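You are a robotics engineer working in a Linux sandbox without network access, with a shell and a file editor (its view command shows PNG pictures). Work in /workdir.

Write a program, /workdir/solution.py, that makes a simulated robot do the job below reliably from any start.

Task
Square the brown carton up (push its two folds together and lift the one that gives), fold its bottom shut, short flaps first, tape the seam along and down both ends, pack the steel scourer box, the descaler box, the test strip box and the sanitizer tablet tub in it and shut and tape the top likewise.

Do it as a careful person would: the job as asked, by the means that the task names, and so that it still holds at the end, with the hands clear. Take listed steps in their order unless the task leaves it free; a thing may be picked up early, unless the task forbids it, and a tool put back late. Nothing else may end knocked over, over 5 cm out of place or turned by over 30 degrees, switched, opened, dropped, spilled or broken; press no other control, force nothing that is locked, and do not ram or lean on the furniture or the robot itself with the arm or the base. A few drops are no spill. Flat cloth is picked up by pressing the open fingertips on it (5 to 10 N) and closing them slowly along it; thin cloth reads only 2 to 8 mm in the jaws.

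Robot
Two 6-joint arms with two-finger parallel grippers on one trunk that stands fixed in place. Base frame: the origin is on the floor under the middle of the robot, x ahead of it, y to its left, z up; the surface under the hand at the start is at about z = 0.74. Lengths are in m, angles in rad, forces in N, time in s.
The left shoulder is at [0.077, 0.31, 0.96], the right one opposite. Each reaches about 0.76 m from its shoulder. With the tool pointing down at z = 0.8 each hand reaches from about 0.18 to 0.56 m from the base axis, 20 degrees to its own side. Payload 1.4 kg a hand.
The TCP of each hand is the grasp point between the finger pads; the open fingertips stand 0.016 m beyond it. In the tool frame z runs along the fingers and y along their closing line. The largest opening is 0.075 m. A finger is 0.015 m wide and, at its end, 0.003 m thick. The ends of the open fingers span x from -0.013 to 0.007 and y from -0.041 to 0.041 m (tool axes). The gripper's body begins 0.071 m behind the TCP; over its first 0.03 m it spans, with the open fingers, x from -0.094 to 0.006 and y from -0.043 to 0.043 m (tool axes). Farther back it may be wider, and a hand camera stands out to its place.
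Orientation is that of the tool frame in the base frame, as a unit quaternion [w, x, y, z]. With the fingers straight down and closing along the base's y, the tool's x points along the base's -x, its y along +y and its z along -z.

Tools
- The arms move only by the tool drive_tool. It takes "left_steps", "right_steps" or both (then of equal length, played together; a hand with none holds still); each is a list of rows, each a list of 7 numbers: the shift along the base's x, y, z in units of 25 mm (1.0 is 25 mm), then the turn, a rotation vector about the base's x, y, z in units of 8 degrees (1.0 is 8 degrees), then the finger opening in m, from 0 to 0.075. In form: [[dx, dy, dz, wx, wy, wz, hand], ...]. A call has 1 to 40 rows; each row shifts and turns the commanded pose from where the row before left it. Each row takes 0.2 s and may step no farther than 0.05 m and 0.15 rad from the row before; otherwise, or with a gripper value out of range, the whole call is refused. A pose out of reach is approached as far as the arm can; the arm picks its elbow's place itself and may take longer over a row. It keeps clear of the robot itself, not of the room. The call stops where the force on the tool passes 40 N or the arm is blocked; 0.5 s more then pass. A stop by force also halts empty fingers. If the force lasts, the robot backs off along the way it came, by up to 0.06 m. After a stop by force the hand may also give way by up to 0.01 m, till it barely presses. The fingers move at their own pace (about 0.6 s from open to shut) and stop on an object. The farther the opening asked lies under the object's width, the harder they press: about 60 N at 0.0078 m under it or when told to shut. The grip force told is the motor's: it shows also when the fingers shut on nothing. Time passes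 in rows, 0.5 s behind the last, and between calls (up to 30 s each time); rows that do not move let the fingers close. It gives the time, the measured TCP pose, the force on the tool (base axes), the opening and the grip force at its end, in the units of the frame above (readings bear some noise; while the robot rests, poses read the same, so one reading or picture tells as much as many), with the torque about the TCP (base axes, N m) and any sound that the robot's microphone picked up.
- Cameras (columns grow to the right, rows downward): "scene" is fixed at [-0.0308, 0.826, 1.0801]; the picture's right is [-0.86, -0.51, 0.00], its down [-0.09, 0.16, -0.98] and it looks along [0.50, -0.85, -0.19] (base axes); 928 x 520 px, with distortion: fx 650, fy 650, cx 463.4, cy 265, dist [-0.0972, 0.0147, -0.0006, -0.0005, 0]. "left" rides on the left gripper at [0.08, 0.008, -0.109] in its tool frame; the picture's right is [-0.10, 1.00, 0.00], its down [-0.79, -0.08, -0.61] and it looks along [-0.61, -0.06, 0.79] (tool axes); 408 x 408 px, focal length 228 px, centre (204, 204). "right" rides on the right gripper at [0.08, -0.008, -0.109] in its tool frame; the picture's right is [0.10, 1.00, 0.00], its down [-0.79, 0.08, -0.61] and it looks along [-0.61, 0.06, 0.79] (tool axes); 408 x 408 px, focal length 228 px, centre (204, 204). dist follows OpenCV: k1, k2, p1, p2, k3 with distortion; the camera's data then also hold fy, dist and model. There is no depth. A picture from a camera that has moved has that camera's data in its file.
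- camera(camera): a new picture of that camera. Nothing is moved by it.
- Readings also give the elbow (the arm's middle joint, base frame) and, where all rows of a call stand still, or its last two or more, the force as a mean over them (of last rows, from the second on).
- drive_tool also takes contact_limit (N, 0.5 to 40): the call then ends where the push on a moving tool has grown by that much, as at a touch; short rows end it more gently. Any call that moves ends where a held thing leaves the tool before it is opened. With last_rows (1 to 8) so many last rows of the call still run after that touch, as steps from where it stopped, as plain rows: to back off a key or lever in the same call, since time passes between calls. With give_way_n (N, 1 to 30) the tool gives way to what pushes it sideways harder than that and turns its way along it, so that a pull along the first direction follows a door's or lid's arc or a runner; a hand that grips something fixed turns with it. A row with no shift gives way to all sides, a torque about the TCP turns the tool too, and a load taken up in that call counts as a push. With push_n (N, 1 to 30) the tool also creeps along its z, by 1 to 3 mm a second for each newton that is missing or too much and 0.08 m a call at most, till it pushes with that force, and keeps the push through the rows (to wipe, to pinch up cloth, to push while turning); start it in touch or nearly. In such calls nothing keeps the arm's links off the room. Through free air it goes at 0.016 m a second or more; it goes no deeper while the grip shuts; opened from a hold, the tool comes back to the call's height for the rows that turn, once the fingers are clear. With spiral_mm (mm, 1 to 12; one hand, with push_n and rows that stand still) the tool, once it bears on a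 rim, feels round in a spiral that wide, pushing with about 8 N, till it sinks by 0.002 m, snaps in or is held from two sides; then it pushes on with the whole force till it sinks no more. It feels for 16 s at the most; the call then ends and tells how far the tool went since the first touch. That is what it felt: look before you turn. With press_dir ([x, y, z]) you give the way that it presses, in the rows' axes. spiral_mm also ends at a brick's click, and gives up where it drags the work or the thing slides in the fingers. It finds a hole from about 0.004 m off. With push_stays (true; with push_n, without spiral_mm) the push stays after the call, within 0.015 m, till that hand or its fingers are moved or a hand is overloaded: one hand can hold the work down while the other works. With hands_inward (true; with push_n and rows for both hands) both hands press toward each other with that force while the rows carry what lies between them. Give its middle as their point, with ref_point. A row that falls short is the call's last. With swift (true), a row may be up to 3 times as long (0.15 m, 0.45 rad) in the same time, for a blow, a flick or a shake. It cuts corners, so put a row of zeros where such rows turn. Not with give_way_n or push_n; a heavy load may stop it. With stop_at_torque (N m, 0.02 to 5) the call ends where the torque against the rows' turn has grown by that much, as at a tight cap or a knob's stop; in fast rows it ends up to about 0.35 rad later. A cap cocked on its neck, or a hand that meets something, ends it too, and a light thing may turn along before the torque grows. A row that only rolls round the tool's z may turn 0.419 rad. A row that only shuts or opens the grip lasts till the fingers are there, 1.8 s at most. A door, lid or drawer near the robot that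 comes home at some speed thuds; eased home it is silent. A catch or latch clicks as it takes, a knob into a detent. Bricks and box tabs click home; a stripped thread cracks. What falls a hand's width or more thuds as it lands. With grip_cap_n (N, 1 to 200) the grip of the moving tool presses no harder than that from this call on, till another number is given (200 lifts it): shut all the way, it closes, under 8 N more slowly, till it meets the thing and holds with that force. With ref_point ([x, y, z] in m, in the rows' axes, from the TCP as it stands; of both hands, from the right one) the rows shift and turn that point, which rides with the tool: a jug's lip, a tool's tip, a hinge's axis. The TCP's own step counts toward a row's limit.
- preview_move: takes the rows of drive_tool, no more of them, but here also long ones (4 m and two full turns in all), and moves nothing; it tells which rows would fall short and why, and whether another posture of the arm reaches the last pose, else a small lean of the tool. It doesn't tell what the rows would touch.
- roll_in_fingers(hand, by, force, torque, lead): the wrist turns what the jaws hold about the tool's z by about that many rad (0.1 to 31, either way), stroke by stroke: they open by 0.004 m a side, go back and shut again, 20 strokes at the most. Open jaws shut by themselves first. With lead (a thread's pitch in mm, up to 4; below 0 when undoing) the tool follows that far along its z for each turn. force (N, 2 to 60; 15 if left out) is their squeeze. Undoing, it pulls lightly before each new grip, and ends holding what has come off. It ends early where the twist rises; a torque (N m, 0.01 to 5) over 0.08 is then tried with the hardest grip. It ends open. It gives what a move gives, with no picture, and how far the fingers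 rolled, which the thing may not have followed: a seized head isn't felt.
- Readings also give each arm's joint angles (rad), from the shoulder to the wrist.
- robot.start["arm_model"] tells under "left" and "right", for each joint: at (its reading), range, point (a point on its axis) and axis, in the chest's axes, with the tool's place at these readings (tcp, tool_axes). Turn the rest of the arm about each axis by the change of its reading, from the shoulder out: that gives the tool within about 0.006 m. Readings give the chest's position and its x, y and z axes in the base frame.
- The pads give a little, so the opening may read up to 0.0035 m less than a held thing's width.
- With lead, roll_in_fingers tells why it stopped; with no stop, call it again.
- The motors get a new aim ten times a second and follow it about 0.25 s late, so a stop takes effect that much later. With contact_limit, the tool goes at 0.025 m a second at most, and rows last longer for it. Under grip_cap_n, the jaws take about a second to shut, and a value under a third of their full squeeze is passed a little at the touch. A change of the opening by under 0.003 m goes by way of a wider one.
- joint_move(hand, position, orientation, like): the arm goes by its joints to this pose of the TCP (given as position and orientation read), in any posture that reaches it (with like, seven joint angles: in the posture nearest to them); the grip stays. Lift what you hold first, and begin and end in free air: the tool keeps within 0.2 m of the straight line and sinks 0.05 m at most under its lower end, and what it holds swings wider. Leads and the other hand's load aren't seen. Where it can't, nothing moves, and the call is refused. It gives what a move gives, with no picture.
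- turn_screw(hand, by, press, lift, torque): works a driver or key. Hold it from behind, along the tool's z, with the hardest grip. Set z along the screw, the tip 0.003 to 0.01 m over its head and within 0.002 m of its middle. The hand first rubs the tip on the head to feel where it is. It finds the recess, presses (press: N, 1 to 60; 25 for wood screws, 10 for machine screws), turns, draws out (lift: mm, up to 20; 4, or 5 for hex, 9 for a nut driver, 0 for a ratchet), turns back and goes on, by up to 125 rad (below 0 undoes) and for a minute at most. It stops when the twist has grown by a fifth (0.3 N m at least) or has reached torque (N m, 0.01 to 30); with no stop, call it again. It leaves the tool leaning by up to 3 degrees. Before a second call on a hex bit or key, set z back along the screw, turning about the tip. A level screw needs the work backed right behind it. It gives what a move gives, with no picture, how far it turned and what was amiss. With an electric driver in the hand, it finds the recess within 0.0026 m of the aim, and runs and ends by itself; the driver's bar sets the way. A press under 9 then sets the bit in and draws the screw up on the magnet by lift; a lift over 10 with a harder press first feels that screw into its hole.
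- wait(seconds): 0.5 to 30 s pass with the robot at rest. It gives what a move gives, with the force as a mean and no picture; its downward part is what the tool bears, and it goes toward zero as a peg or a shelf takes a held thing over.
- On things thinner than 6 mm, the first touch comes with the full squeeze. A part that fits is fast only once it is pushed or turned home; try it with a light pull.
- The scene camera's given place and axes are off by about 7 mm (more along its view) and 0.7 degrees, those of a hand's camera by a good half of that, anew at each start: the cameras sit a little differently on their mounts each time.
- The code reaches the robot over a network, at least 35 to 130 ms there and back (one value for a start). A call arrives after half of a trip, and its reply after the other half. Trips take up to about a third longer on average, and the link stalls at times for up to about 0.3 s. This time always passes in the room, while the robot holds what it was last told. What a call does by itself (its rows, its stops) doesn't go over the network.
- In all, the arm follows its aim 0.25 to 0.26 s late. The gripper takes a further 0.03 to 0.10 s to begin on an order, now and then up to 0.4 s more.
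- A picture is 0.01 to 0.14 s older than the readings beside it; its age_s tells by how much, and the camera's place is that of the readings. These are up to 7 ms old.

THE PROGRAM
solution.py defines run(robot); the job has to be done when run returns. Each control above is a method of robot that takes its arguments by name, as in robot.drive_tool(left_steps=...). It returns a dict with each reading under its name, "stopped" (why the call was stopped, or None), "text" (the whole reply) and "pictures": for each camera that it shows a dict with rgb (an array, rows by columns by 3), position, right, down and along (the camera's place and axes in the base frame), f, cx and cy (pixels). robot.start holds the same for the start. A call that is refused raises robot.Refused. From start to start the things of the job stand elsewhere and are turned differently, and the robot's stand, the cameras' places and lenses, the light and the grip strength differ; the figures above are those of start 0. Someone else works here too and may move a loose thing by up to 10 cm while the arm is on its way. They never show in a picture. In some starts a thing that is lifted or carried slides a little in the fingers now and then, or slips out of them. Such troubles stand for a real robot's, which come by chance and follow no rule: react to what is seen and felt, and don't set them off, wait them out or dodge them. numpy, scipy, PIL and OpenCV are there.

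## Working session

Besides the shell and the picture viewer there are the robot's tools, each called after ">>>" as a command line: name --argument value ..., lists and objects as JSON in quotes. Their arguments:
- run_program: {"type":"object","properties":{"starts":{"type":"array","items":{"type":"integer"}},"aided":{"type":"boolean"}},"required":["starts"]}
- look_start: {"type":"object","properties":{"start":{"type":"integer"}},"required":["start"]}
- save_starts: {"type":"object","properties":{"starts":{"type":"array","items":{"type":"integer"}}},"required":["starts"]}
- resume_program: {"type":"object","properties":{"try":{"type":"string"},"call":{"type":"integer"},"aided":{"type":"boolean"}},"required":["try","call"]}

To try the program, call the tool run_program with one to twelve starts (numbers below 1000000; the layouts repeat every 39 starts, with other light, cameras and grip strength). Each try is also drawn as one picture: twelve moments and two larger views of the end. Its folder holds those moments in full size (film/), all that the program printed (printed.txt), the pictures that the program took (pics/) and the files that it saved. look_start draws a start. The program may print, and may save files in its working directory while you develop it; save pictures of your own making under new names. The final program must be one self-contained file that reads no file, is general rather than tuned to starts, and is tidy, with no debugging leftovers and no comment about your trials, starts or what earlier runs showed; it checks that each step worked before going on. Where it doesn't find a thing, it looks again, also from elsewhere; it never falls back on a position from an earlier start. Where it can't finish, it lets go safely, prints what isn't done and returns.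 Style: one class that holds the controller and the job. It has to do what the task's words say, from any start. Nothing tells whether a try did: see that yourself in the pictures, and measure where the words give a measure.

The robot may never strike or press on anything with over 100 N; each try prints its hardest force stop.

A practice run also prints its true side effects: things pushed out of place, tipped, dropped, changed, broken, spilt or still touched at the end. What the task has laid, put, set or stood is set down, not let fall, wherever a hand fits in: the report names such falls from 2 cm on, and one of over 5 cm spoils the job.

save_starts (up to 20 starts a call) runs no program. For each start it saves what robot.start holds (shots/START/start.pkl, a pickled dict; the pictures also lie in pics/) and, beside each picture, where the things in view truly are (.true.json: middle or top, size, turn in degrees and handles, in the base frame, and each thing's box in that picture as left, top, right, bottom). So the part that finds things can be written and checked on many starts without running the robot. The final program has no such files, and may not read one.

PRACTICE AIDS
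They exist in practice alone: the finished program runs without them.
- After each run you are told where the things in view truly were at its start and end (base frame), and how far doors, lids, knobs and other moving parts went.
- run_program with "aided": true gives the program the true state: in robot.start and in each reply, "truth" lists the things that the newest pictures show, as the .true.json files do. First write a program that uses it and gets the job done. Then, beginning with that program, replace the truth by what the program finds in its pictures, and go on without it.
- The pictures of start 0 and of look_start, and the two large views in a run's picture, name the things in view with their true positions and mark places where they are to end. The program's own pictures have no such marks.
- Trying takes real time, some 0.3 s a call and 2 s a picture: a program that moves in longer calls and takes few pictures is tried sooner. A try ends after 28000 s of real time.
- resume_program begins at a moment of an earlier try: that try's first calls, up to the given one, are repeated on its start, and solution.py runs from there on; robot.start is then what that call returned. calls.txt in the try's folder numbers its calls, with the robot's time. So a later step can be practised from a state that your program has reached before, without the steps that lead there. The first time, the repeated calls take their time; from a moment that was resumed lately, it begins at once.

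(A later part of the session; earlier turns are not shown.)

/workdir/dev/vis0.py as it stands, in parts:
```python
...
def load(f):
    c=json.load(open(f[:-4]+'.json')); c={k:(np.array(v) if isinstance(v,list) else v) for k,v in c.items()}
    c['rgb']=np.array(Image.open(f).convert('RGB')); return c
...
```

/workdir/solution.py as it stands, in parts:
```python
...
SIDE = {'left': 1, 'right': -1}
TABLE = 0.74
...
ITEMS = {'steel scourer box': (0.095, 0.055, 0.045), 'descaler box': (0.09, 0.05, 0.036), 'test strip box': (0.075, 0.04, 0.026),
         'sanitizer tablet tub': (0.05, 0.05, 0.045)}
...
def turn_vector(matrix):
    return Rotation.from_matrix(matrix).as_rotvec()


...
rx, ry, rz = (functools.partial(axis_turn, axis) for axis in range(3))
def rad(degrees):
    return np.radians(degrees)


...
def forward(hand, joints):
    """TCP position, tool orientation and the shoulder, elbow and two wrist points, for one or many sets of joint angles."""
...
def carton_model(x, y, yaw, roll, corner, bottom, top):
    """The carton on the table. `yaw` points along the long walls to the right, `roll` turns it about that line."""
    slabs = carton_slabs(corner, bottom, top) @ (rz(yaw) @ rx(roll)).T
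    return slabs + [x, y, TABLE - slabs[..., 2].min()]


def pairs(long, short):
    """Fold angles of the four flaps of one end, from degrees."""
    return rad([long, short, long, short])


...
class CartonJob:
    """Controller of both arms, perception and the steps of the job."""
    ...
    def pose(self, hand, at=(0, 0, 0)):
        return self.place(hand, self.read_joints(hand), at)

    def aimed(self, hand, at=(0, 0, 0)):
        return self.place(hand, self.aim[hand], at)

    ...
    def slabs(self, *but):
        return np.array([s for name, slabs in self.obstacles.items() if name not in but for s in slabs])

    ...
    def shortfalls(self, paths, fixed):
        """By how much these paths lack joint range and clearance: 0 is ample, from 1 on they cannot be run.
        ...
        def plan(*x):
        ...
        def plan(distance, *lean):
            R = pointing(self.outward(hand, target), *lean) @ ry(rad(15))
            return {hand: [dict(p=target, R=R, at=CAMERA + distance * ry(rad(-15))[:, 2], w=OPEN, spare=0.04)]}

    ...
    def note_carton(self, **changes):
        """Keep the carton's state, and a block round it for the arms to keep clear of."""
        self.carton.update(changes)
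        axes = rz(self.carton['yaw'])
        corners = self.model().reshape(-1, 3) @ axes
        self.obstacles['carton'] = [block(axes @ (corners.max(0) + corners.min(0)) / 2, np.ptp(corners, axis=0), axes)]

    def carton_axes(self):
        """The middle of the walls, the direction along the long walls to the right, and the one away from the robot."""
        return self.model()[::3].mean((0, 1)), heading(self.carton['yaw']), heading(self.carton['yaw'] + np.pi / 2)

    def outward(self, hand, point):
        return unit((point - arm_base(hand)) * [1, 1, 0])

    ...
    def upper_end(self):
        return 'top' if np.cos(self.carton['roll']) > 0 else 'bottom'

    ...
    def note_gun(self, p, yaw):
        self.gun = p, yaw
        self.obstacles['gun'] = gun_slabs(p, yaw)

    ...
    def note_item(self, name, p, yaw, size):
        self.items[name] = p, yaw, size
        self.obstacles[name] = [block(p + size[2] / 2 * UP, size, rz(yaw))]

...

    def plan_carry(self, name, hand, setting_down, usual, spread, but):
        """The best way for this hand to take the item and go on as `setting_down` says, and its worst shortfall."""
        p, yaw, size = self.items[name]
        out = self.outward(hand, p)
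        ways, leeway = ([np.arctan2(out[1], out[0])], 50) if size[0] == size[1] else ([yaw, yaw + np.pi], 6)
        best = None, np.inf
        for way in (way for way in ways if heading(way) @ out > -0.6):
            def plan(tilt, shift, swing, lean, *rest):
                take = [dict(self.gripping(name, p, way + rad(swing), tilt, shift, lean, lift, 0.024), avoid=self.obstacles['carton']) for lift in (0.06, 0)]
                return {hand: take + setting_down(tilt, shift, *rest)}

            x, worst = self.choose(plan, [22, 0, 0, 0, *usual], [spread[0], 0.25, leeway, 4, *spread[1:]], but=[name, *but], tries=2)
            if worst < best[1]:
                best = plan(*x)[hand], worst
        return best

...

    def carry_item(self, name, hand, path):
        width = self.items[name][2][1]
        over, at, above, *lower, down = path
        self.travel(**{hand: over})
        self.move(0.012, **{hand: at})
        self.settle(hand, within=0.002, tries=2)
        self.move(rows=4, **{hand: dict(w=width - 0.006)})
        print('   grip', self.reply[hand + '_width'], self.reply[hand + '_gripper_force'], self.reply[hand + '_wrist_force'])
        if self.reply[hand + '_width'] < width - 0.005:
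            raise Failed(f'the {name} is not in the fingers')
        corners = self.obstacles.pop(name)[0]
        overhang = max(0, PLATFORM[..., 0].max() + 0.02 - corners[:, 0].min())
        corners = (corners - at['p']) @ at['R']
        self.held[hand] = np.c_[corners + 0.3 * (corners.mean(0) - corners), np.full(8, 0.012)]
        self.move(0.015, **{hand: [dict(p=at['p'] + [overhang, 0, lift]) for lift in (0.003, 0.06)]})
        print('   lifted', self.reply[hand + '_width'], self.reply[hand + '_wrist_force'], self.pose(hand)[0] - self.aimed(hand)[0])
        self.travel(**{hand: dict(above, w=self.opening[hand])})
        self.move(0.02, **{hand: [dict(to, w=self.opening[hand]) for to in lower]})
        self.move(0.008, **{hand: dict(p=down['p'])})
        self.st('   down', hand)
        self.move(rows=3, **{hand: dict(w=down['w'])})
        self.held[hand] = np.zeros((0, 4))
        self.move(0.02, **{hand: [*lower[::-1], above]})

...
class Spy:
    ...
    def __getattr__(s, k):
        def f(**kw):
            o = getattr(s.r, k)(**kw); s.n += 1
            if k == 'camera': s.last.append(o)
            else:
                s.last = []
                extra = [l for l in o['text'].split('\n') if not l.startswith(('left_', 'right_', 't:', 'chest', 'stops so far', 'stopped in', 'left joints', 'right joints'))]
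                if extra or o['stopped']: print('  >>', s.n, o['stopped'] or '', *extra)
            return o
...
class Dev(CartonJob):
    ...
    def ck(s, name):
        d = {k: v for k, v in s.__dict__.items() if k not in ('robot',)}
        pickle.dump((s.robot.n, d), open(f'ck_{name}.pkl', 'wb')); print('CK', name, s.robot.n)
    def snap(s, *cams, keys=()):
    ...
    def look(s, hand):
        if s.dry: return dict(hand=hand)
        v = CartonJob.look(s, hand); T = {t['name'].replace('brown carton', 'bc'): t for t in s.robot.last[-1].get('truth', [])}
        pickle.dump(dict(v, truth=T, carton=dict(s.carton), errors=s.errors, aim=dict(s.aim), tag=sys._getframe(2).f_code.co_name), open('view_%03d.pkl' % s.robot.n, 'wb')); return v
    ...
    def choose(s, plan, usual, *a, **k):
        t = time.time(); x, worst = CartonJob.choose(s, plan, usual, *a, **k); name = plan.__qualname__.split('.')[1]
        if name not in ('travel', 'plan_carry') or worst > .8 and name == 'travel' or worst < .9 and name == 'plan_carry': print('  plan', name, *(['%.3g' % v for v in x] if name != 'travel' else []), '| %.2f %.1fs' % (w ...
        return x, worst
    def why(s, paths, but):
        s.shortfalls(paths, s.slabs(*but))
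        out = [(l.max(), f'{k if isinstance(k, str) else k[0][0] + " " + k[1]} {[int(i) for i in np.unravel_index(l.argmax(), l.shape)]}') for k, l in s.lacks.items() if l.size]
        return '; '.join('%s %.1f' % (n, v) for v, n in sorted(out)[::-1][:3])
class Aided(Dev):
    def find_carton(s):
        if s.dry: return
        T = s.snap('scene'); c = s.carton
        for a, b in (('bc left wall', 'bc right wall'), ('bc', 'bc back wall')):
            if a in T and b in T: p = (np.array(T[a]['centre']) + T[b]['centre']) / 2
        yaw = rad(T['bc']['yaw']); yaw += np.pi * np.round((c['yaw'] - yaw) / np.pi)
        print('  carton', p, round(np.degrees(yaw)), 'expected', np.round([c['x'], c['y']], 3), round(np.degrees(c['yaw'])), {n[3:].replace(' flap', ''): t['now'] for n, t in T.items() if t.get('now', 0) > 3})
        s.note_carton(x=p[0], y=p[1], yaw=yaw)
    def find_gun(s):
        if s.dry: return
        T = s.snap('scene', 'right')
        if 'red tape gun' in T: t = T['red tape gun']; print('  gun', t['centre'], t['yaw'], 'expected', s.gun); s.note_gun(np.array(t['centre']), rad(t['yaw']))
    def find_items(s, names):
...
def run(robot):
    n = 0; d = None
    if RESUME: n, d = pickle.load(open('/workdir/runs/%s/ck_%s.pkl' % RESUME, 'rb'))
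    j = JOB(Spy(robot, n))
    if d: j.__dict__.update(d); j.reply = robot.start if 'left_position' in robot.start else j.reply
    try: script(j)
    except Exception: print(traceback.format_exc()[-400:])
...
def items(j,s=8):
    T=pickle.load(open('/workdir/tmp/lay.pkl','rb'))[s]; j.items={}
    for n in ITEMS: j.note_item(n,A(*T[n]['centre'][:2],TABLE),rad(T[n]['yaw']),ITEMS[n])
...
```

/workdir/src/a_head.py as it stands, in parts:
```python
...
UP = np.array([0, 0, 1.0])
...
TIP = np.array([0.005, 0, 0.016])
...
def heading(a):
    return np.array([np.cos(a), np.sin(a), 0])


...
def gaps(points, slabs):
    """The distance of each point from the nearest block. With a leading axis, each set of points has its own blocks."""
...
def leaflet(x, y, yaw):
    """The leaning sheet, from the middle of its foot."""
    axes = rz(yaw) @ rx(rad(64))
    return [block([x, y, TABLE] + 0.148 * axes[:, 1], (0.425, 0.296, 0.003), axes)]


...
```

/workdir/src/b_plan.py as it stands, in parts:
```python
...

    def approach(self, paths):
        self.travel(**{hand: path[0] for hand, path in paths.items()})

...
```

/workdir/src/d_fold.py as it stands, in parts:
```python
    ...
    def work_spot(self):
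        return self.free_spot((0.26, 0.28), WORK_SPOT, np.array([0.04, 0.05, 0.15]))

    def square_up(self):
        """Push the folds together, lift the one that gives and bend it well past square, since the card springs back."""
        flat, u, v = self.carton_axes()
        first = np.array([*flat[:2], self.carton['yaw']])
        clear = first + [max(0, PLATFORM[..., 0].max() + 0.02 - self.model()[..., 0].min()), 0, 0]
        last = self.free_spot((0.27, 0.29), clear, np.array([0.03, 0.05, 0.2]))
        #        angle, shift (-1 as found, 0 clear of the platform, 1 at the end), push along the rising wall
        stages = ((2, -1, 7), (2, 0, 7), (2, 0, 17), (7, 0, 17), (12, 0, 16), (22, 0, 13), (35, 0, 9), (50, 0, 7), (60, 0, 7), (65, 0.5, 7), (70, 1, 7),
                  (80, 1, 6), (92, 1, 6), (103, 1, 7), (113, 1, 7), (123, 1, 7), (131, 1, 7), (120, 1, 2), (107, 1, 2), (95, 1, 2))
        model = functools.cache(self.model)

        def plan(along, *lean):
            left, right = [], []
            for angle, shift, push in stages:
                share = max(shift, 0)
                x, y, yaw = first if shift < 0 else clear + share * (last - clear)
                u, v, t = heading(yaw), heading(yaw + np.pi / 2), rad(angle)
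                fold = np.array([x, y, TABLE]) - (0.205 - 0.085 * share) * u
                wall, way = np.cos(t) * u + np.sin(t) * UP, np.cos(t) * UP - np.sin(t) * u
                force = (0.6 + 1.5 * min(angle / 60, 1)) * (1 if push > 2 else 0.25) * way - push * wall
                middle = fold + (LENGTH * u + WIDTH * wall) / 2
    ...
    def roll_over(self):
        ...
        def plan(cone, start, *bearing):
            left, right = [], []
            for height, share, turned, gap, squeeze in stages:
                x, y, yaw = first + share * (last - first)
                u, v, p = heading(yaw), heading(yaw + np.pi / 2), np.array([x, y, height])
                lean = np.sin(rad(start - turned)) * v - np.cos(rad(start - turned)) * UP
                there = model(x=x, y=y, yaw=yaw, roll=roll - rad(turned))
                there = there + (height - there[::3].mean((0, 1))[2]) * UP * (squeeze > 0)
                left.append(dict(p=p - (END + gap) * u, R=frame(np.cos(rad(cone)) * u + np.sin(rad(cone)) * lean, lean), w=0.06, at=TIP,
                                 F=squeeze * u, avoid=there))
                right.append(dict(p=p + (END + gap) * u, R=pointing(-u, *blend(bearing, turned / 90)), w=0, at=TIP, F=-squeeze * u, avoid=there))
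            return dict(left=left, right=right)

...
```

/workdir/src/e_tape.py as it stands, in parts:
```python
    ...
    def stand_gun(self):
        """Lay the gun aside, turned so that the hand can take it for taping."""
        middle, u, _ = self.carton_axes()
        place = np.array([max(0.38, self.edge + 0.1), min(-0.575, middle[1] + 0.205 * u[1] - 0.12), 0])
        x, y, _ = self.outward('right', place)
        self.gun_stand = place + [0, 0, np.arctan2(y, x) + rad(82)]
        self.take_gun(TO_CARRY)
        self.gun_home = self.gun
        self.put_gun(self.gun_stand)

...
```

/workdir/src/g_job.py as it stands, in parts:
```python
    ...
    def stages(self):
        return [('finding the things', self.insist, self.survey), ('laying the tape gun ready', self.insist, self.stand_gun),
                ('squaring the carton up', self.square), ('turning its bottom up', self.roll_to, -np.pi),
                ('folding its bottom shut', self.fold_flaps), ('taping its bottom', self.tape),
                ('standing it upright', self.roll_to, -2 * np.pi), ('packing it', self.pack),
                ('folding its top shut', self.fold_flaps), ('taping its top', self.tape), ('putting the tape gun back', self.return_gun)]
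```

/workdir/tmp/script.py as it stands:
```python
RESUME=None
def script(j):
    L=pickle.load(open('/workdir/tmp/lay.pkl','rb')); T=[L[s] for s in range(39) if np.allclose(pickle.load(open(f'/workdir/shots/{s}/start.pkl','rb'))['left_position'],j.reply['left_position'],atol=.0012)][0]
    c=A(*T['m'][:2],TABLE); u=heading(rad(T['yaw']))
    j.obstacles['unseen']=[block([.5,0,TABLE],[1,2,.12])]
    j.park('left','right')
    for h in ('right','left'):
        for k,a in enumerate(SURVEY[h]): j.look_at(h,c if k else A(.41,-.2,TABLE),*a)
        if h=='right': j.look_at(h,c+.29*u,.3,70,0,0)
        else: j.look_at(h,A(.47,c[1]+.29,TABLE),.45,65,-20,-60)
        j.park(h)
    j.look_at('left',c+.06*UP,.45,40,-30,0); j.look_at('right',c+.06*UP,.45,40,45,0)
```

```bash
cd /workdir && df -h . | tail -1 && du -sh runs && cat > src/z_dev.py <<'E'

import pickle, os, sys, traceback, time
np.set_printoptions(precision=4, suppress=True, linewidth=200)
LOG = open('log.txt', 'a', buffering=1) if not globals().get('OFFLINE') else open(os.devnull, 'w')
def mm(v): return np.round(np.asarray(v) * 1e3).astype(int).tolist()
def dg(v): return np.round(np.degrees(v)).astype(int).tolist()
class Spy:
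    def __init__(s, r, n): s.r = r; s.n = n; s.start = r.start; s.Refused = r.Refused; s.last = []; s.t = 0
    def __getattr__(s, k):
        def f(**kw):
            o = getattr(s.r, k)(**kw); s.n += 1; s.t = o.get('t', s.t)
            if k == 'camera': s.last.append(o)
            else:
                s.last = []
                extra = [l for l in o['text'].split('\n') if not l.startswith(('left_', 'right_', 't:', 'chest', 'stops so far', 'stopped in', 'left joints', 'right joints'))]
                if extra or o['stopped']: print('  >>', s.n, o['stopped'] or '', *extra, file=LOG)
            return o
        return f
def caller(k=2):
    f = sys._getframe(k)
    while f.f_code.co_name in ('follow', 'look_at', '<listcomp>', 'approach', 'look', 'planned', 'choose', 'f'): f = f.f_back
    return f.f_code.co_name
class Dev(CartonJob):
    dry = False; trust = True; hover = False
    def note(s, *a): print('  ', s.robot.n, *[mm(x) if isinstance(x, np.ndarray) else x for x in a], file=LOG)
    def ck(s, name):
        d = {k: v for k, v in s.__dict__.items() if k not in ('robot', 'lacks')}
        if not s.dry: pickle.dump((s.robot.n, d), open(f'ck_{name}.pkl', 'wb'))
        print('CK', name, s.robot.n, 't=%.0f' % s.robot.t, file=LOG)
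    def things(s): return {t['name'].replace('brown carton', 'bc'): t for o in s.robot.last for t in o.get('truth', [])}
    def snap(s, *cams):
        for c in cams: s.robot.camera(camera=c)
        return s.things()
    def look(s, hand):
        if s.dry: return dict(hand=hand)
        v = CartonJob.look(s, hand); T = {t['name'].replace('brown carton', 'bc'): t for t in s.robot.last[-1].get('truth', [])}
        d = {k: x for k, x in v.items() if k not in ('chroma', 'hidden', 'rgb')}
        pickle.dump(dict(d, png=cv2.imencode('.png', v['rgb'])[1], truth=T, carton=dict(s.carton), errors=s.errors, gun=s.gun, items=dict(s.items), grasp=s.grasp, tag=caller(), n=s.robot.n), open('view_%04d.pkl' % s.robot.n, 'wb')); return v
    def st(s, tag, *hands, at=(0, 0, 0)):
        for h in hands:
            p, R = s.pose(h, at); p1, R1 = s.aimed(h, at)
            s.note(tag, h[0], p, 'e', p - p1, dg(turn_vector(R @ R1.T)), 'F', s.reply[h + '_wrist_force'], 'w', s.reply[h + '_width'])
    def follow(s, paths, first=0, last=None, step=0.015):
        CartonJob.follow(s, paths, first, last, step)
        if not s.dry: s.note(caller(), first, last, *[x for h, p in paths.items() for at in [p[first:last][-1].get('at', (0, 0, 0))] for x in (h[0], s.pose(h, at)[0] - s.aimed(h, at)[0])])
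    def push(s, paths, first=0, last=None, **k):
        n = s.robot.n; ok = CartonJob.push(s, paths, first, last, **k)
        if not s.dry: s.note('push', ok, s.robot.n - n, 'calls', *[x for h, p in paths.items() for to in [p[first:last][-1]] for x in (h[0], s.pose(h, to['at'])[0] - to['p'], np.round(s.wrench[h][:3], 1).tolist())])
        return ok
    def approach(s, paths):
        CartonJob.approach(s, paths)
        if s.hover and not s.dry: s.look('left')
    def choose(s, plan, usual, *a, **k):
        t = time.time(); x, worst = CartonJob.choose(s, plan, usual, *a, **k); name = plan.__qualname__.split('.')[1]
        s.worst = getattr(s, 'worst', {}); why = s.why(plan(*x), k.get('but', a[1] if len(a) > 1 else ())) if worst > .6 else ''
        if name != 'plan_carry': s.worst[name] = max(s.worst.get(name, (0, '')), (worst, why))
        if name not in ('travel', 'plan_carry', 'look_at') or worst > .7 and name != 'plan_carry' or worst < .9 and name == 'plan_carry': s.note('plan', name, *(['%.3g' % v for v in x] if name != 'travel' else []), '| %.2f %.1fs' % (worst, time.time() - t), why)
        return x, worst
    def why(s, paths, but):
        s.shortfalls(paths, s.slabs(*but))
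        out = [(l.max(), f'{k if isinstance(k, str) else k[0][0] + " " + k[1]} {[int(i) for i in np.unravel_index(l.argmax(), l.shape)]}') for k, l in s.lacks.items() if l.size]
        return '; '.join('%s %.1f' % (n, v) for v, n in sorted(out)[::-1][:2])
    def attempt(s, step, *a):
        def logged(*a):
            try: step(*a)
            except Failed as e: s.note('FAILED', step.__name__, e, [(f.name, f.lineno) for f in traceback.extract_tb(e.__traceback__)][1:]); print(s.robot.n, step.__name__, end=' '); raise
        return CartonJob.attempt(s, logged, *a)
    def true_carton(s, T):
        c = dict(s.carton); p = None
        for a, b in (('bc left wall', 'bc right wall'), ('bc', 'bc back wall')):
            if a in T and b in T: p = (np.array(T[a]['centre']) + T[b]['centre']) / 2
        if p is None or 'bc' not in T: return None
        yaw = rad(T['bc']['yaw']); c.update(x=p[0], y=p[1], yaw=yaw + np.pi * np.round((c['yaw'] - yaw) / np.pi), z=p[2])
        for n in ('left', 'right'):
            if f'bc {n} wall' in T: c['corner'] = rad(T[f'bc {n} wall']['now'])
        for end in ('bottom', 'top'):
            f = lambda *ns: [T[f'bc {n} {end} flap']['now'] for n in ns if f'bc {n} {end} flap' in T]
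            c[end] = pairs(*[np.mean(f(*ns) or [np.degrees(c[end][k])]) for k, ns in enumerate((('front', 'back'), ('left', 'right')))])
        return c
    def make_out_carton(s, views, otherwise):
        if s.dry: return True
        t = time.process_time(); was = dict(s.carton); ok = CartonJob.make_out_carton(s, views, otherwise); t = time.process_time() - t; got = dict(s.carton); s.carton = was
        T = s.snap('scene') if s.robot.last and 'truth' in s.robot.last[-1] else {}; c = s.true_carton(T); s.carton = got
        end = s.upper_end(); s.note('carton', ok, s.info, '%.1fs' % t, 'at', mm([got['x'], got['y']]), dg([got['yaw'], got['roll'], got['corner']]), dg(got[end]), 'moved', mm([got['x'] - was['x'], got['y'] - was['y']]), dg(got['yaw'] - was['yaw']))
        if c:
            z = c.pop('z'); pickle.dump((T, c, [otherwise]), open('true_%04d.pkl' % s.robot.n, 'wb'))
            s.note('   true: err', mm([got['x'] - c['x'], got['y'] - c['y']]), dg([got['yaw'] - c['yaw'], got['corner'] - c['corner']]), 'z', mm(z - carton_model(**c)[::3].mean((0, 1))[2]), {n[3:].replace(' flap', '').replace('bottom', 'b'): round(t['now']) for n, t in sorted(T.items()) if t.get('now', 0) > 3 and n not in ('bc back wall', 'bc right wall')})
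            if not s.trust:
                c['roll'] = min([was['roll']] + [o['roll'] for o in otherwise if 'roll' in o], key=lambda r: abs(z - carton_model(**dict(c, roll=r))[::3].mean((0, 1))[2]))
                s.note_carton(**c); return True
        return ok
    def make_out_gun(s, views, near):
        if s.dry: return True
        ok = CartonJob.make_out_gun(s, views, near); t = s.things().get('red tape gun')
        s.note('gun', ok, caller(3), *([s.gun[:2], dg(s.gun[2]), 'moved', s.gun[:2] - near[:2]] if ok else []), *(['err', s.gun[:2] - t['centre'][:2], dg(s.gun[2] - rad(t['yaw'])), 'tilt', t['tilt']] if ok and t else []))
        return ok
    def make_out_item(s, views, name, **k):
        if s.dry: return True
        was = s.items.get(name); ok = CartonJob.make_out_item(s, views, name, **k); t = s.things().get(name)
        if ok and s.items[name] is not was or caller() == 'carry_item':
            p, yaw, size = s.items[name]
            s.note('item', name[:8], ok, caller(), p[:2], dg(yaw), 'SIDE' * (size != ITEMS[name]), *(['moved', (p - was[0])[:2]] if was else []), *(['err', p[:2] - t['centre'][:2], round((np.degrees(yaw) - t['yaw'] + 90) % 180 - 90)] if t else []))
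        return ok
    def carry_item(s, name, hand, path):
        ok = CartonJob.carry_item(s, name, hand, path)
        if ok and not s.dry:
            t = s.snap(hand).get(name); m, u, v = s.carton_axes()
            if t: s.note('set down', name[:8], hand, np.array(t['centre']), 'in carton', (t['centre'] - m) @ np.c_[u, v], round((t['yaw'] - np.degrees(s.carton['yaw']) + 90) % 180 - 90), 'tilt', t['tilt'])
        return ok
    def tape_seam(s): n = s.rips; CartonJob.tape_seam(s); s.note('seam rips', s.rips - n)
    def tape_end(s): n = s.rips; CartonJob.tape_end(s); s.note('end rips', s.rips - n)
    def chain(s, first=0, last=None):
        for k, (name, step, *a) in list(enumerate(s.stages()))[first:last]:
            s.stage = name; print('==', k, name, file=LOG); step(*a); s.ck(k + 1)
def Rx(d): return rx(rad(d))
def Ry(d): return ry(rad(d))
def Rz(d): return rz(rad(d))
def A(*x): return np.array(x, float)
def run(robot):
    n = 0; d = None
    if RESUME: n, d = pickle.load(open('/workdir/runs/%s/ck_%s.pkl' % RESUME, 'rb'))
    j = Dev(Spy(robot, n))
    if d: j.__dict__.update(d); j.reply = robot.start if 'left_position' in robot.start else j.reply
    try: script(j); print('done', j.robot.n)
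    except Exception as e: print(traceback.format_exc(), file=LOG); print('END', j.robot.n, getattr(j, 'stage', ''), repr(e))
E
cat > tmp/hd.py <<'E'
import os; os.environ["OPENBLAS_NUM_THREADS"]="1"
import sys,glob
RESUME=None; OFFLINE=True
exec(compile(''.join(open(f).read() for f in sorted(glob.glob('/workdir/src/[a-z]_*.py'))),'/workdir/tmp/all.py','exec')); open('/workdir/tmp/all.py','w').write(''.join(open(f).read() for f in sorted(glob.glob('/workdir/src/[a-z]_*.py'))))
class R0: start=pickle.load(open('/workdir/shots/8/start.pkl','rb'))
L=pickle.load(open('/workdir/tmp/lay.pkl','rb'))
def parked(j):
    for h in SIDE: j.aim[h]=rad([25*SIDE[h],0,78,72,0,0])
def gripped():
    f=sys._getframe()
    while f:
        if f.f_code.co_name=='take_gun': return .022
        if 'size' in f.f_locals and f.f_code.co_name=='carry_item': return f.f_locals['size'][1]
        f=f.f_back
    return 0.
class Fake:
    Refused=RuntimeError; time=0
    def __init__(s,k=8): s.start=pickle.load(open(f'/workdir/shots/{k}/start.pkl','rb'))
    def state(s):
        o=dict(s.start,stopped=None,text='t:',t=s.time); J=s.J
        for h,sd in SIDE.items():
            a=J.aim[h]; g=-sd; o[h+'_joint angles']=[g*a[0],a[1],0,a[2],a[3],np.pi/2-g*a[4],g*a[5]]; o[h+'_width']=max(J.opening[h],gripped())
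        return o
    def drive_tool(s,**k): s.time+=.6+.2*max(len(v) for n,v in k.items() if 'steps' in n); return s.state()
    def wait(s,seconds): s.time+=seconds; return s.state()
    def joint_move(s,**k): return s.state()
    def camera(s,camera): return s.start
def dryjob(k,cls=None):
    r=Fake(k); j=r.J=(cls or Dev)(Spy(r,0)); j.dry=True; T=L[k]; parked(j); j.reply=r.state()
    for h in SIDE: j.command[h]=forward(h,j.aim[h])[:2]
    x,y=T['m'][:2]; j.note_carton(x=x,y=y,yaw=rad(T['yaw']),roll=-np.pi/2,corner=rad(2),bottom=np.zeros(4),top=np.zeros(4))
    for n in ITEMS: j.note_item(n,A(*T[n]['centre'][:2],TABLE),rad(T[n]['yaw']),ITEMS[n])
    g=T.get('red tape gun',{}); j.note_gun(A(*g['centre'][:2],rad(g['yaw'])) if 'centre' in g else A(x+.04,y-.28,0))
    t=T.get('blue tea towel',{}); j.edge=max(.162,t['centre'][0]-.192 if 'centre' in t else x-.2); j.obstacles['leaflet']=leaflet(max(x+.25,.575),y-.03,-np.pi/2)
    return j
E
cat > b.sh <<'E'
#!/bin/bash
# ./b.sh <<E (RESUME=..., def script(j)) E  -> solution.py
cat > tmp/script.py; cat src/[a-z]_*.py tmp/script.py > solution.py; python3 -m py_compile solution.py
E
cat > r.sh <<'E'
#!/bin/bash
cat src/[a-z]_*.py tmp/script.py > solution.py; python3 -m py_compile solution.py
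E
cat > tmp/dryall.py <<'E'
exec(open('/workdir/tmp/hd.py').read())
# dryall.py first last layouts...
first,last=map(int,sys.argv[1:3]); ks=list(map(int,sys.argv[3:]))
if len(ks)==1: LOG=sys.stdout
class D(Dev):
    def draw_nearer(s,name):
        Dev.draw_nearer(s,name); print('(draw',name[:4],end=') ')
        p,yaw,sz=s.items[name]; o=s.outward('left',p); rel=(yaw-np.arctan2(o[1],o[0])+np.pi/2)%np.pi-np.pi/2; s.note_item(name,p-.03*o,yaw-np.sign(rel)*rad(35),sz)
for k in ks:
    j=dryjob(k,D); t=time.time(); j.worst={}; print(k,end=' ')
    try:
        if first>2:
            j.chain(1,2); j.squared=True; x,y,yaw=j.work_spot(); j.note_carton(x=x,y=y,yaw=yaw,corner=np.pi/2,roll=-np.pi if first<7 else -2*np.pi,bottom=pairs(0,0) if first<5 else pairs(90,90))
        j.chain(first,last); out='ok'
    except Failed as e: out=f'FAIL {j.stage}: {e} '+str([f.name for f in traceback.extract_tb(e.__traceback__)][2:])
    print(out,'spot',mm([j.carton['x'],j.carton['y']]),dg(j.carton['yaw']),'%.0fs sim %.0f'%(time.time()-t,j.robot.t),*[f'| {n} {w:.1f} {y}' for n,(w,y) in j.worst.items() if w>.7],flush=True)
E
timeout 500 python3 tmp/dryall.py 1 11 8 2>&1 | cut -c1-170 | tail -70
```

```text
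/dev/vda        252G  2.3G   79G   3% /
758M	runs
8 == 1 laying the tape gun ready
CK 2 9 t=17
== 2 squaring the carton up
   9 plan square_up -0.03 51.1 24.2 -13 44.8 28.9 -49.2 -16 29 -0.975 12.3 | 1.53 4.4s r things [1, 16] 1.5; l things [10, 11] 0.2
   9 FAILED square_up there is no room for the arms [('square_up', 1004), ('planned', 676)]
9 square_up Trouble: there is no room for the arms.
   14 plan square_up -0.03 51.1 24.2 -13 44.8 28.9 -49.2 -16 29 -0.975 12.3 | 1.53 4.5s r things [1, 16] 1.5; l things [10, 11] 0.2
   14 FAILED square_up there is no room for the arms [('square_up', 1004), ('planned', 676)]
14 square_up Trouble: there is no room for the arms.
   20 plan square_up -0.03 51.1 24.2 -13 44.8 28.9 -49.2 -16 29 -0.975 12.3 | 1.53 4.3s r things [1, 16] 1.5; l things [10, 11] 0.2
   20 FAILED square_up there is no room for the arms [('square_up', 1004), ('planned', 676)]
20 square_up Trouble: there is no room for the arms.
   26 plan square_up -0.03 51.1 24.2 -13 44.8 28.9 -49.2 -16 29 -0.975 12.3 | 1.53 4.5s r things [1, 16] 1.5; l things [10, 11] 0.2
   26 FAILED square_up there is no room for the arms [('square_up', 1004), ('planned', 676)]
26 square_up Trouble: there is no room for the arms.
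FAIL squaring the carton up: the carton does not stay square ['square'] spot [390, -250] -90 19s sim 55 | square_up 1.5 r things [1, 16] 1.5; l things [10, 11] 0.2
```

```bash
cd /workdir && sed -i 's/middle\[1\] + 0.205 \* u\[1\] - 0.12)/middle[1] + 0.205 * u[1] - 0.145)/' src/e_tape.py && timeout 500 python3 tmp/dryall.py 1 11 8 2>&1 | cut -c1-170 | tail -70
```

```text
   106 seam rips 0
   107 plan back_carton 0.315 -5.15 | 0.02 0.0s 
   121 end rips 0
CK 6 129 t=339
== 6 standing it upright
   129 plan roll_over 27.7 55.7 30.4 -44.6 13.4 30.5 -44 10.8 | 0.06 0.2s 
   136 plan roll_over 28.3 54.2 30 -43 13.2 28.3 -42.4 17.9 | 0.59 1.8s 
CK 7 143 t=387
== 7 packing it
Traceback (most recent call last):
  File "/workdir/tmp/dryall.py", line 14, in <module>
    j.chain(first,last); out='ok'
    ~~~~~~~^^^^^^^^^^^^
  File "/workdir/tmp/all.py", line 1621, in chain
    s.stage = name; print('==', k, name, file=LOG); step(*a); s.ck(k + 1)
                                                    ~~~~^^^^
  File "/workdir/tmp/all.py", line 1493, in pack
    if not self.attempt(self.pack_next):
           ~~~~~~~~~~~~^^^^^^^^^^^^^^^^
  File "/workdir/tmp/all.py", line 1574, in attempt
    return CartonJob.attempt(s, logged, *a)
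           ~~~~~~~~~~~~~~~~~^^^^^^^^^^^^^^^
  File "/workdir/tmp/all.py", line 1430, in attempt
    step(*arguments)
    ~~~~^^^^^^^^^^^^
  File "/workdir/tmp/all.py", line 1572, in logged
    try: step(*a)
         ~~~~^^^^
  File "/workdir/tmp/all.py", line 1409, in pack_next
    path, worst = self.plan_stowing(name)
                  ~~~~~~~~~~~~~~~~~^^^^^^
  File "/workdir/tmp/all.py", line 1333, in plan_stowing
    return self.plan_carry(name, 'right', setting_down, [0, 0, 0], [12, 9, 9, 4], ['carton'])
           ~~~~~~~~~~~~~~~^^^^^^^^^^^^^^^^^^^^^^^^^^^^^^^^^^^^^^^^^^^^^^^^^^^^^^^^^^^^^^^^^^^
  File "/workdir/tmp/all.py", line 1311, in plan_carry
    x, worst = self.choose(plan, [22, 0, 0, 0, *usual], [spread[0], 0.25, leeway, 4, *spread[1:]], but=[name, *but], tries=2)
               ~~~~~~~~~~~^^^^^^^^^^^^^^^^^^^^^^^^^^^^^^^^^^^^^^^^^^^^^^^^^^^^^^^^^^^^^^^^^^^^^^^^^^^^^^^^^^^^^^^^^^^^^^^^^^^
  File "/workdir/tmp/all.py", line 1561, in choose
    t = time.time(); x, worst = CartonJob.choose(s, plan, usual, *a, **k); name = plan.__qualname__.split('.')[1]
                                ~~~~~~~~~~~~~~~~^^^^^^^^^^^^^^^^^^^^^^^^^
  File "/workdir/tmp/all.py", line 665, in choose
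    fit = least_squares(lambda x: np.r_[self.shortfalls(plan(*(usual + spread * x)), fixed), 0.3 * x],
  File "/workdir/tmp/all.py", line 665, in <lambda>
    fit = least_squares(lambda x: np.r_[self.shortfalls(plan(*(usual + spread * x)), fixed), 0.3 * x],
                                        ~~~~~~~~~~~~~~~^^^^^^^^^^^^^^^^^^^^^^^^^^^^^^^^^^^^
  File "/workdir/tmp/all.py", line 646, in shortfalls
    room = np.minimum(room, gaps(centres, np.array([to.get('avoid', path[0]['avoid']) for to in path])))
                                          ~~~~~~~~^^^^^^^^^^^^^^^^^^^^^^^^^^^^^^^^^^^^^^^^^^^^^^^^^^^^
ValueError: setting an array element with a sequence. The requested array has an inhomogeneous shape after 1 dimensions. The detected shape was (7,) + inhomogeneous part.
```

```bash
cd /workdir && python3 - <<'E'
f='src/b_plan.py'; s=open(f).read()
a="""                room = np.minimum(room, gaps(centres, np.array([to.get('avoid', path[0]['avoid']) for to in path])))
"""
b="""                blocks = [to.get('avoid', path[0]['avoid']) for to in path]
                room = np.minimum(room, gaps(centres, np.array([np.resize(b, (max(map(len, blocks)), 8, 3)) for b in blocks])))
"""
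assert a in s; open(f,'w').write(s.replace(a,b))
E
cat > tmp/sub.py <<'E'
def sub(f,a,b,n=1):
    f='/workdir/src/'+f; s=open(f).read(); assert s.count(a)>=1,(f,a); open(f,'w').write(s.replace(a,b,n))
def between(f,a,b,new):
    f='/workdir/src/'+f; s=open(f).read(); i=s.index(a); k=s.index(b,i) if b else len(s); open(f,'w').write(s[:i]+new+s[k:])
E
(timeout 570 python3 tmp/dryall.py 1 7 $(seq 0 2 38 | grep -v '^12$') > tmp/d0.txt 2>&1 &  timeout 570 python3 tmp/dryall.py 1 7 $(seq 1 2 37) > tmp/d1.txt 2>&1; wait); sed 's/[0-9]* [a-z_]* Trouble: there is no room for the arms.//' tmp/d0.txt tmp/d1.txt | tr -d '\n' | sed 's/\([0-9]\+ \(ok\|FAIL\)\)/\n\1/g' | cut -c1-260
```

```text
0 FAIL standing it upright: the carton does not turn over ['roll_to'] spot [399, -200] -74 32s sim 381 | roll_over 1.6 l things [9, 37] 1.6; r things [4, 5] 0.
02 ok spot [390, -200] -74 23s sim 381 | roll_over 0.7 l things [9, 37] 0.7; r things [6, 24] 0.
04 FAIL standing it upright: the carton does not turn over ['roll_to'] spot [390, -200] -74 30s sim 378 | roll_over 1.6 l things [9, 37] 1.6; r things [6, 24] 0.
06 FAIL standing it upright: the carton does not turn over ['roll_to'] spot [390, -200] -74 30s sim 375 | roll_over 1.6 l things [11, 37] 1.6; r things [6, 24] 0.
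08 ok spot [390, -200] -74 25s sim 
38710 FAIL standing it upright: the carton does not turn over ['roll_to'] spot [390, -200] -74 29s sim 380 | roll_over 1.6 l things [9, 37] 1.6; r things [6, 24] 0.
014 ok spot [382, -216] -74 23s sim 
39216 ok spot [413, -226] -74 22s sim 
38018 FAIL standing it upright: the carton does not turn over ['roll_to'] spot [390, -200] -74 29s sim 379 | roll_over 1.6 l things [11, 37] 1.6; r things [6, 24] 0.
020 FAIL standing it upright: the carton does not turn over ['roll_to'] spot [390, -200] -74 31s sim 381 | roll_over 1.6 l things [9, 37] 1.6; r things [6, 24] 0.
022 ok spot [386, -200] -75 22s sim 
39124 ok spot [390, -200] -74 24s sim 
38226 FAIL standing it upright: the carton does not turn over ['roll_to'] spot [390, -200] -74 31s sim 384 | roll_over 1.5 l things [9, 37] 1.5; r things [6, 24] 0.
028 FAIL standing it upright: the carton does not turn over ['roll_to'] spot [390, -200] -74 30s sim 374 | roll_over 1.4 l things [11, 37] 1.4; r things [6, 24] 0.
030 ok spot [390, -200] -74 23s sim 
38232 ok spot [390, -200] -74 21s sim 
38734 ok spot [381, -243] -75 22s sim 
37936 FAIL standing it upright: the carton does not turn over ['roll_to'] spot [390, -200] -74 30s sim 375 | roll_over 1.6 l things [9, 37] 1.6; r things [6, 24] 0.
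038 ok spot [390, -200] -74 25s sim 380 | roll_over 1.0 l things [11, 37] 1.0; l platform [1, 42] 0.
01 ok spot [390, -200] -74 22s sim 
3853 ok spot [390, -200] -74 25s sim 
3825 ok spot [396, -181] -78 26s sim 
3857 ok spot [390, -200] -74 25s sim 380 | roll_over 0.8 l things [1, 37] 0.8; r things [6, 24] 0.
09 FAIL standing it upright: the carton does not turn over ['roll_to'] spot [390, -200] -74 29s sim 378 | roll_over 1.6 l things [11, 37] 1.6; r things [6, 24] 0.
011 ok spot [399, -200] -74 20s sim 
38213 ok spot [390, -200] -74 25s sim 
38315 ok spot [390, -200] -74 22s sim 
37917 ok spot [390, -200] -74 23s sim 
38619 FAIL standing it upright: the carton does not turn over ['roll_to'] spot [390, -200] -74 30s sim 374 | roll_over 1.8 l things [11, 37] 1.8; r things [6, 24] 0.
021 ok spot [390, -200] -74 23s sim 382 | roll_over 1.0 l things [11, 37] 1.0; r things [6, 24] 0.
023 FAIL standing it upright: the carton does not turn over ['roll_to'] spot [390, -200] -74 29s sim 377 | roll_over 1.6 l things [11, 37] 1.6; r things [6, 24] 0.
025 ok spot [386, -195] -75 19s sim 
38827 FAIL standing it upright: the carton does not turn over ['roll_to'] spot [377, -202] -73 28s sim 382 | roll_over 1.6 l things [9, 37] 1.6; l platform [1, 33] 0.
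129 FAIL standing it upright: the carton does not turn over ['roll_to'] spot [399, -200] -74 33s sim 383 | roll_over 1.6 l things [11, 37] 1.6; r things [6, 24] 0.
031 ok spot [390, -200] -74 23s sim 383 | roll_over 0.8 l things [11, 37] 0.8; l platform [1, 42] 0.
133 FAIL standing it upright: the carton does not turn over ['roll_to'] spot [390, -200] -74 30s sim 383 | roll_over 1.6 l things [11, 37] 1.6; r things [6, 24] 0.
035 ok spot [386, -200] -75 24s sim 
38837 ok spot [390, -200] -74 21s sim 381
```

```bash
cd /workdir && python3 - <<'E'
exec(open('tmp/sub.py').read())
F='d_fold.py'
sub(F,"        model = functools.cache(self.model)\n\n        def plan(cone, start, *bearing):","        model = functools.cache(self.model)\n        rise = 0.021 * (down < TABLE + 0.07)\n\n        def plan(cone, start, *bearing):")
sub(F,"u, v, p = heading(yaw), heading(yaw + np.pi / 2), np.array([x, y, height])\n","u, v = heading(yaw), heading(yaw + np.pi / 2)\n                p = [x, y, height] + rise * (np.sin(rad(turned)) * UP - np.cos(rad(turned)) * v)\n")
sub(F,"lean), w=0.06, at=TIP,","lean), w=0.06 - rise / 2, at=TIP,")
E
cat > tmp/da.sh <<'E'
#!/bin/bash
# da.sh first last [layouts]
a=$1; b=$2; shift 2; L=(${@:-$(seq 0 38 | grep -v '^12$')}); n=${#L[@]}
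(timeout 570 python3 tmp/dryall.py $a $b ${L[@]:0:$((n/2))} > tmp/d0.txt 2>&1 &  timeout 570 python3 tmp/dryall.py $a $b ${L[@]:$((n/2))} > tmp/d1.txt 2>&1; wait); cat tmp/d0.txt tmp/d1.txt | cut -c1-230
E
chmod +x tmp/da.sh; python3 - <<'E'
f='/workdir/tmp/dryall.py'; s=open(f).read()
s=s.replace("class D(Dev):","class D(Dev):\n    def attempt(s,step,*a): step(*a); return True")
s=s.replace("bottom=pairs(0,0) if first<5 else pairs(90,90))","bottom=pairs(0,0) if first<5 else pairs(90,90))\n            if first==6: j.note_carton(roll=-np.pi)\n            if first>7: j.unpacked=[]; [j.obstacles.pop(n) for n in ITEMS]")
open(f,'w').write(s)
E
tmp/da.sh 6 7
```

```text
0 ok spot [399, -200] -74 3s sim 64
1 ok spot [390, -200] -74 2s sim 67
2 ok spot [390, -200] -74 2s sim 65
3 ok spot [390, -200] -74 2s sim 65
4 ok spot [390, -200] -74 2s sim 64
5 ok spot [396, -181] -78 2s sim 65
6 ok spot [390, -200] -74 2s sim 64
7 ok spot [390, -200] -74 2s sim 64
8 ok spot [390, -200] -74 2s sim 65
9 ok spot [390, -200] -74 2s sim 64
10 ok spot [390, -200] -74 2s sim 64
11 ok spot [399, -200] -74 2s sim 65
13 ok spot [390, -200] -74 2s sim 64
14 ok spot [382, -216] -74 3s sim 67
15 ok spot [390, -200] -74 2s sim 65
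16 ok spot [413, -226] -74 2s sim 65
17 ok spot [390, -200] -74 2s sim 70
18 ok spot [390, -200] -74 2s sim 64
19 ok spot [390, -200] -74 2s sim 64
20 ok spot [390, -200] -74 2s sim 64
21 ok spot [390, -200] -74 2s sim 65
22 ok spot [386, -200] -75 3s sim 70
23 ok spot [390, -200] -74 2s sim 64
24 ok spot [390, -200] -74 2s sim 70
25 ok spot [386, -195] -75 3s sim 70
26 ok spot [390, -200] -74 2s sim 64
27 ok spot [377, -202] -73 3s sim 64
28 ok spot [390, -200] -74 2s sim 64
29 ok spot [399, -200] -74 2s sim 64
30 ok spot [390, -200] -74 2s sim 67
31 ok spot [390, -200] -74 2s sim 67
32 ok spot [390, -200] -74 2s sim 65
33 ok spot [390, -200] -74 2s sim 64
34 ok spot [381, -243] -75 3s sim 65
35 ok spot [386, -200] -75 2s sim 69
36 ok spot [390, -200] -74 2s sim 64
37 ok spot [390, -200] -74 2s sim 65
38 ok spot [390, -200] -74 2s sim 65
```

```bash
cd /workdir && tmp/da.sh 7 11
```

```text
0 ok spot [399, -200] -74 24s sim 455
1 ok spot [390, -200] -74 19s sim 421
2 ok spot [390, -200] -74 15s sim 386
3 ok spot [390, -200] -74 18s sim 419
4 ok spot [390, -200] -74 17s sim 421
5 ok spot [396, -181] -78 19s sim 485
6 ok spot [390, -200] -74 17s sim 461
7 ok spot [390, -200] -74 17s sim 424
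8 ok spot [390, -200] -74 15s sim 423
9 ok spot [390, -200] -74 15s sim 451
10 (draw desc) ok spot [390, -200] -74 14s sim 407
11 ok spot [399, -200] -74 16s sim 455
13 ok spot [390, -200] -74 14s sim 424
14 (draw stee) ok spot [382, -216] -74 14s sim 444 | travel 0.9 l platform [11, 11] 0.9; l joints [0, 3] -1.0 | draw_nearer 0.9 l platform [1, 37] 0.9; l own arm [2] 0.4
15 ok spot [390, -200] -74 17s sim 450
16 ok spot [413, -226] -74 19s sim 448
17 ok spot [390, -200] -74 16s sim 458
18 ok spot [390, -200] -74 16s sim 440
19 ok spot [390, -200] -74 13s sim 424
20 ok spot [390, -200] -74 18s sim 423
21 ok spot [390, -200] -74 20s sim 450
22 FAIL packing it: there is no room for the arms ['pack', 'attempt', 'pack_next', 'draw_nearer', 'draw_nearer', 'planned'] spot [386, -200] -75 4s sim 30 | draw_nearer 1.6 l own arm [2] 1.6; l platform [2, 30] 1.1
23 ok spot [390, -200] -74 19s sim 418
24 ok spot [390, -200] -74 17s sim 434
25 ok spot [386, -195] -75 22s sim 462
26 ok spot [390, -200] -74 17s sim 456
27 ok spot [377, -202] -73 12s sim 391
28 ok spot [390, -200] -74 18s sim 421
29 ok spot [399, -200] -74 16s sim 425
30 ok spot [390, -200] -74 13s sim 424
31 ok spot [390, -200] -74 13s sim 423
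32 ok spot [390, -200] -74 13s sim 421
33 ok spot [390, -200] -74 12s sim 421
34 ok spot [381, -243] -75 15s sim 428 | travel 0.9 r things [11, 37] 0.9; r joints [0, 3] -0.8
35 ok spot [386, -200] -75 13s sim 429
36 ok spot [390, -200] -74 13s sim 425
37 ok spot [390, -200] -74 14s sim 421
38 ok spot [390, -200] -74 12s sim 387
```

```bash
cd /workdir
./b.sh <<'E'
RESUME=None
def script(j):
    j.trust=False; j.hover=True; j.chain()
E
```

```text
(no output)
```

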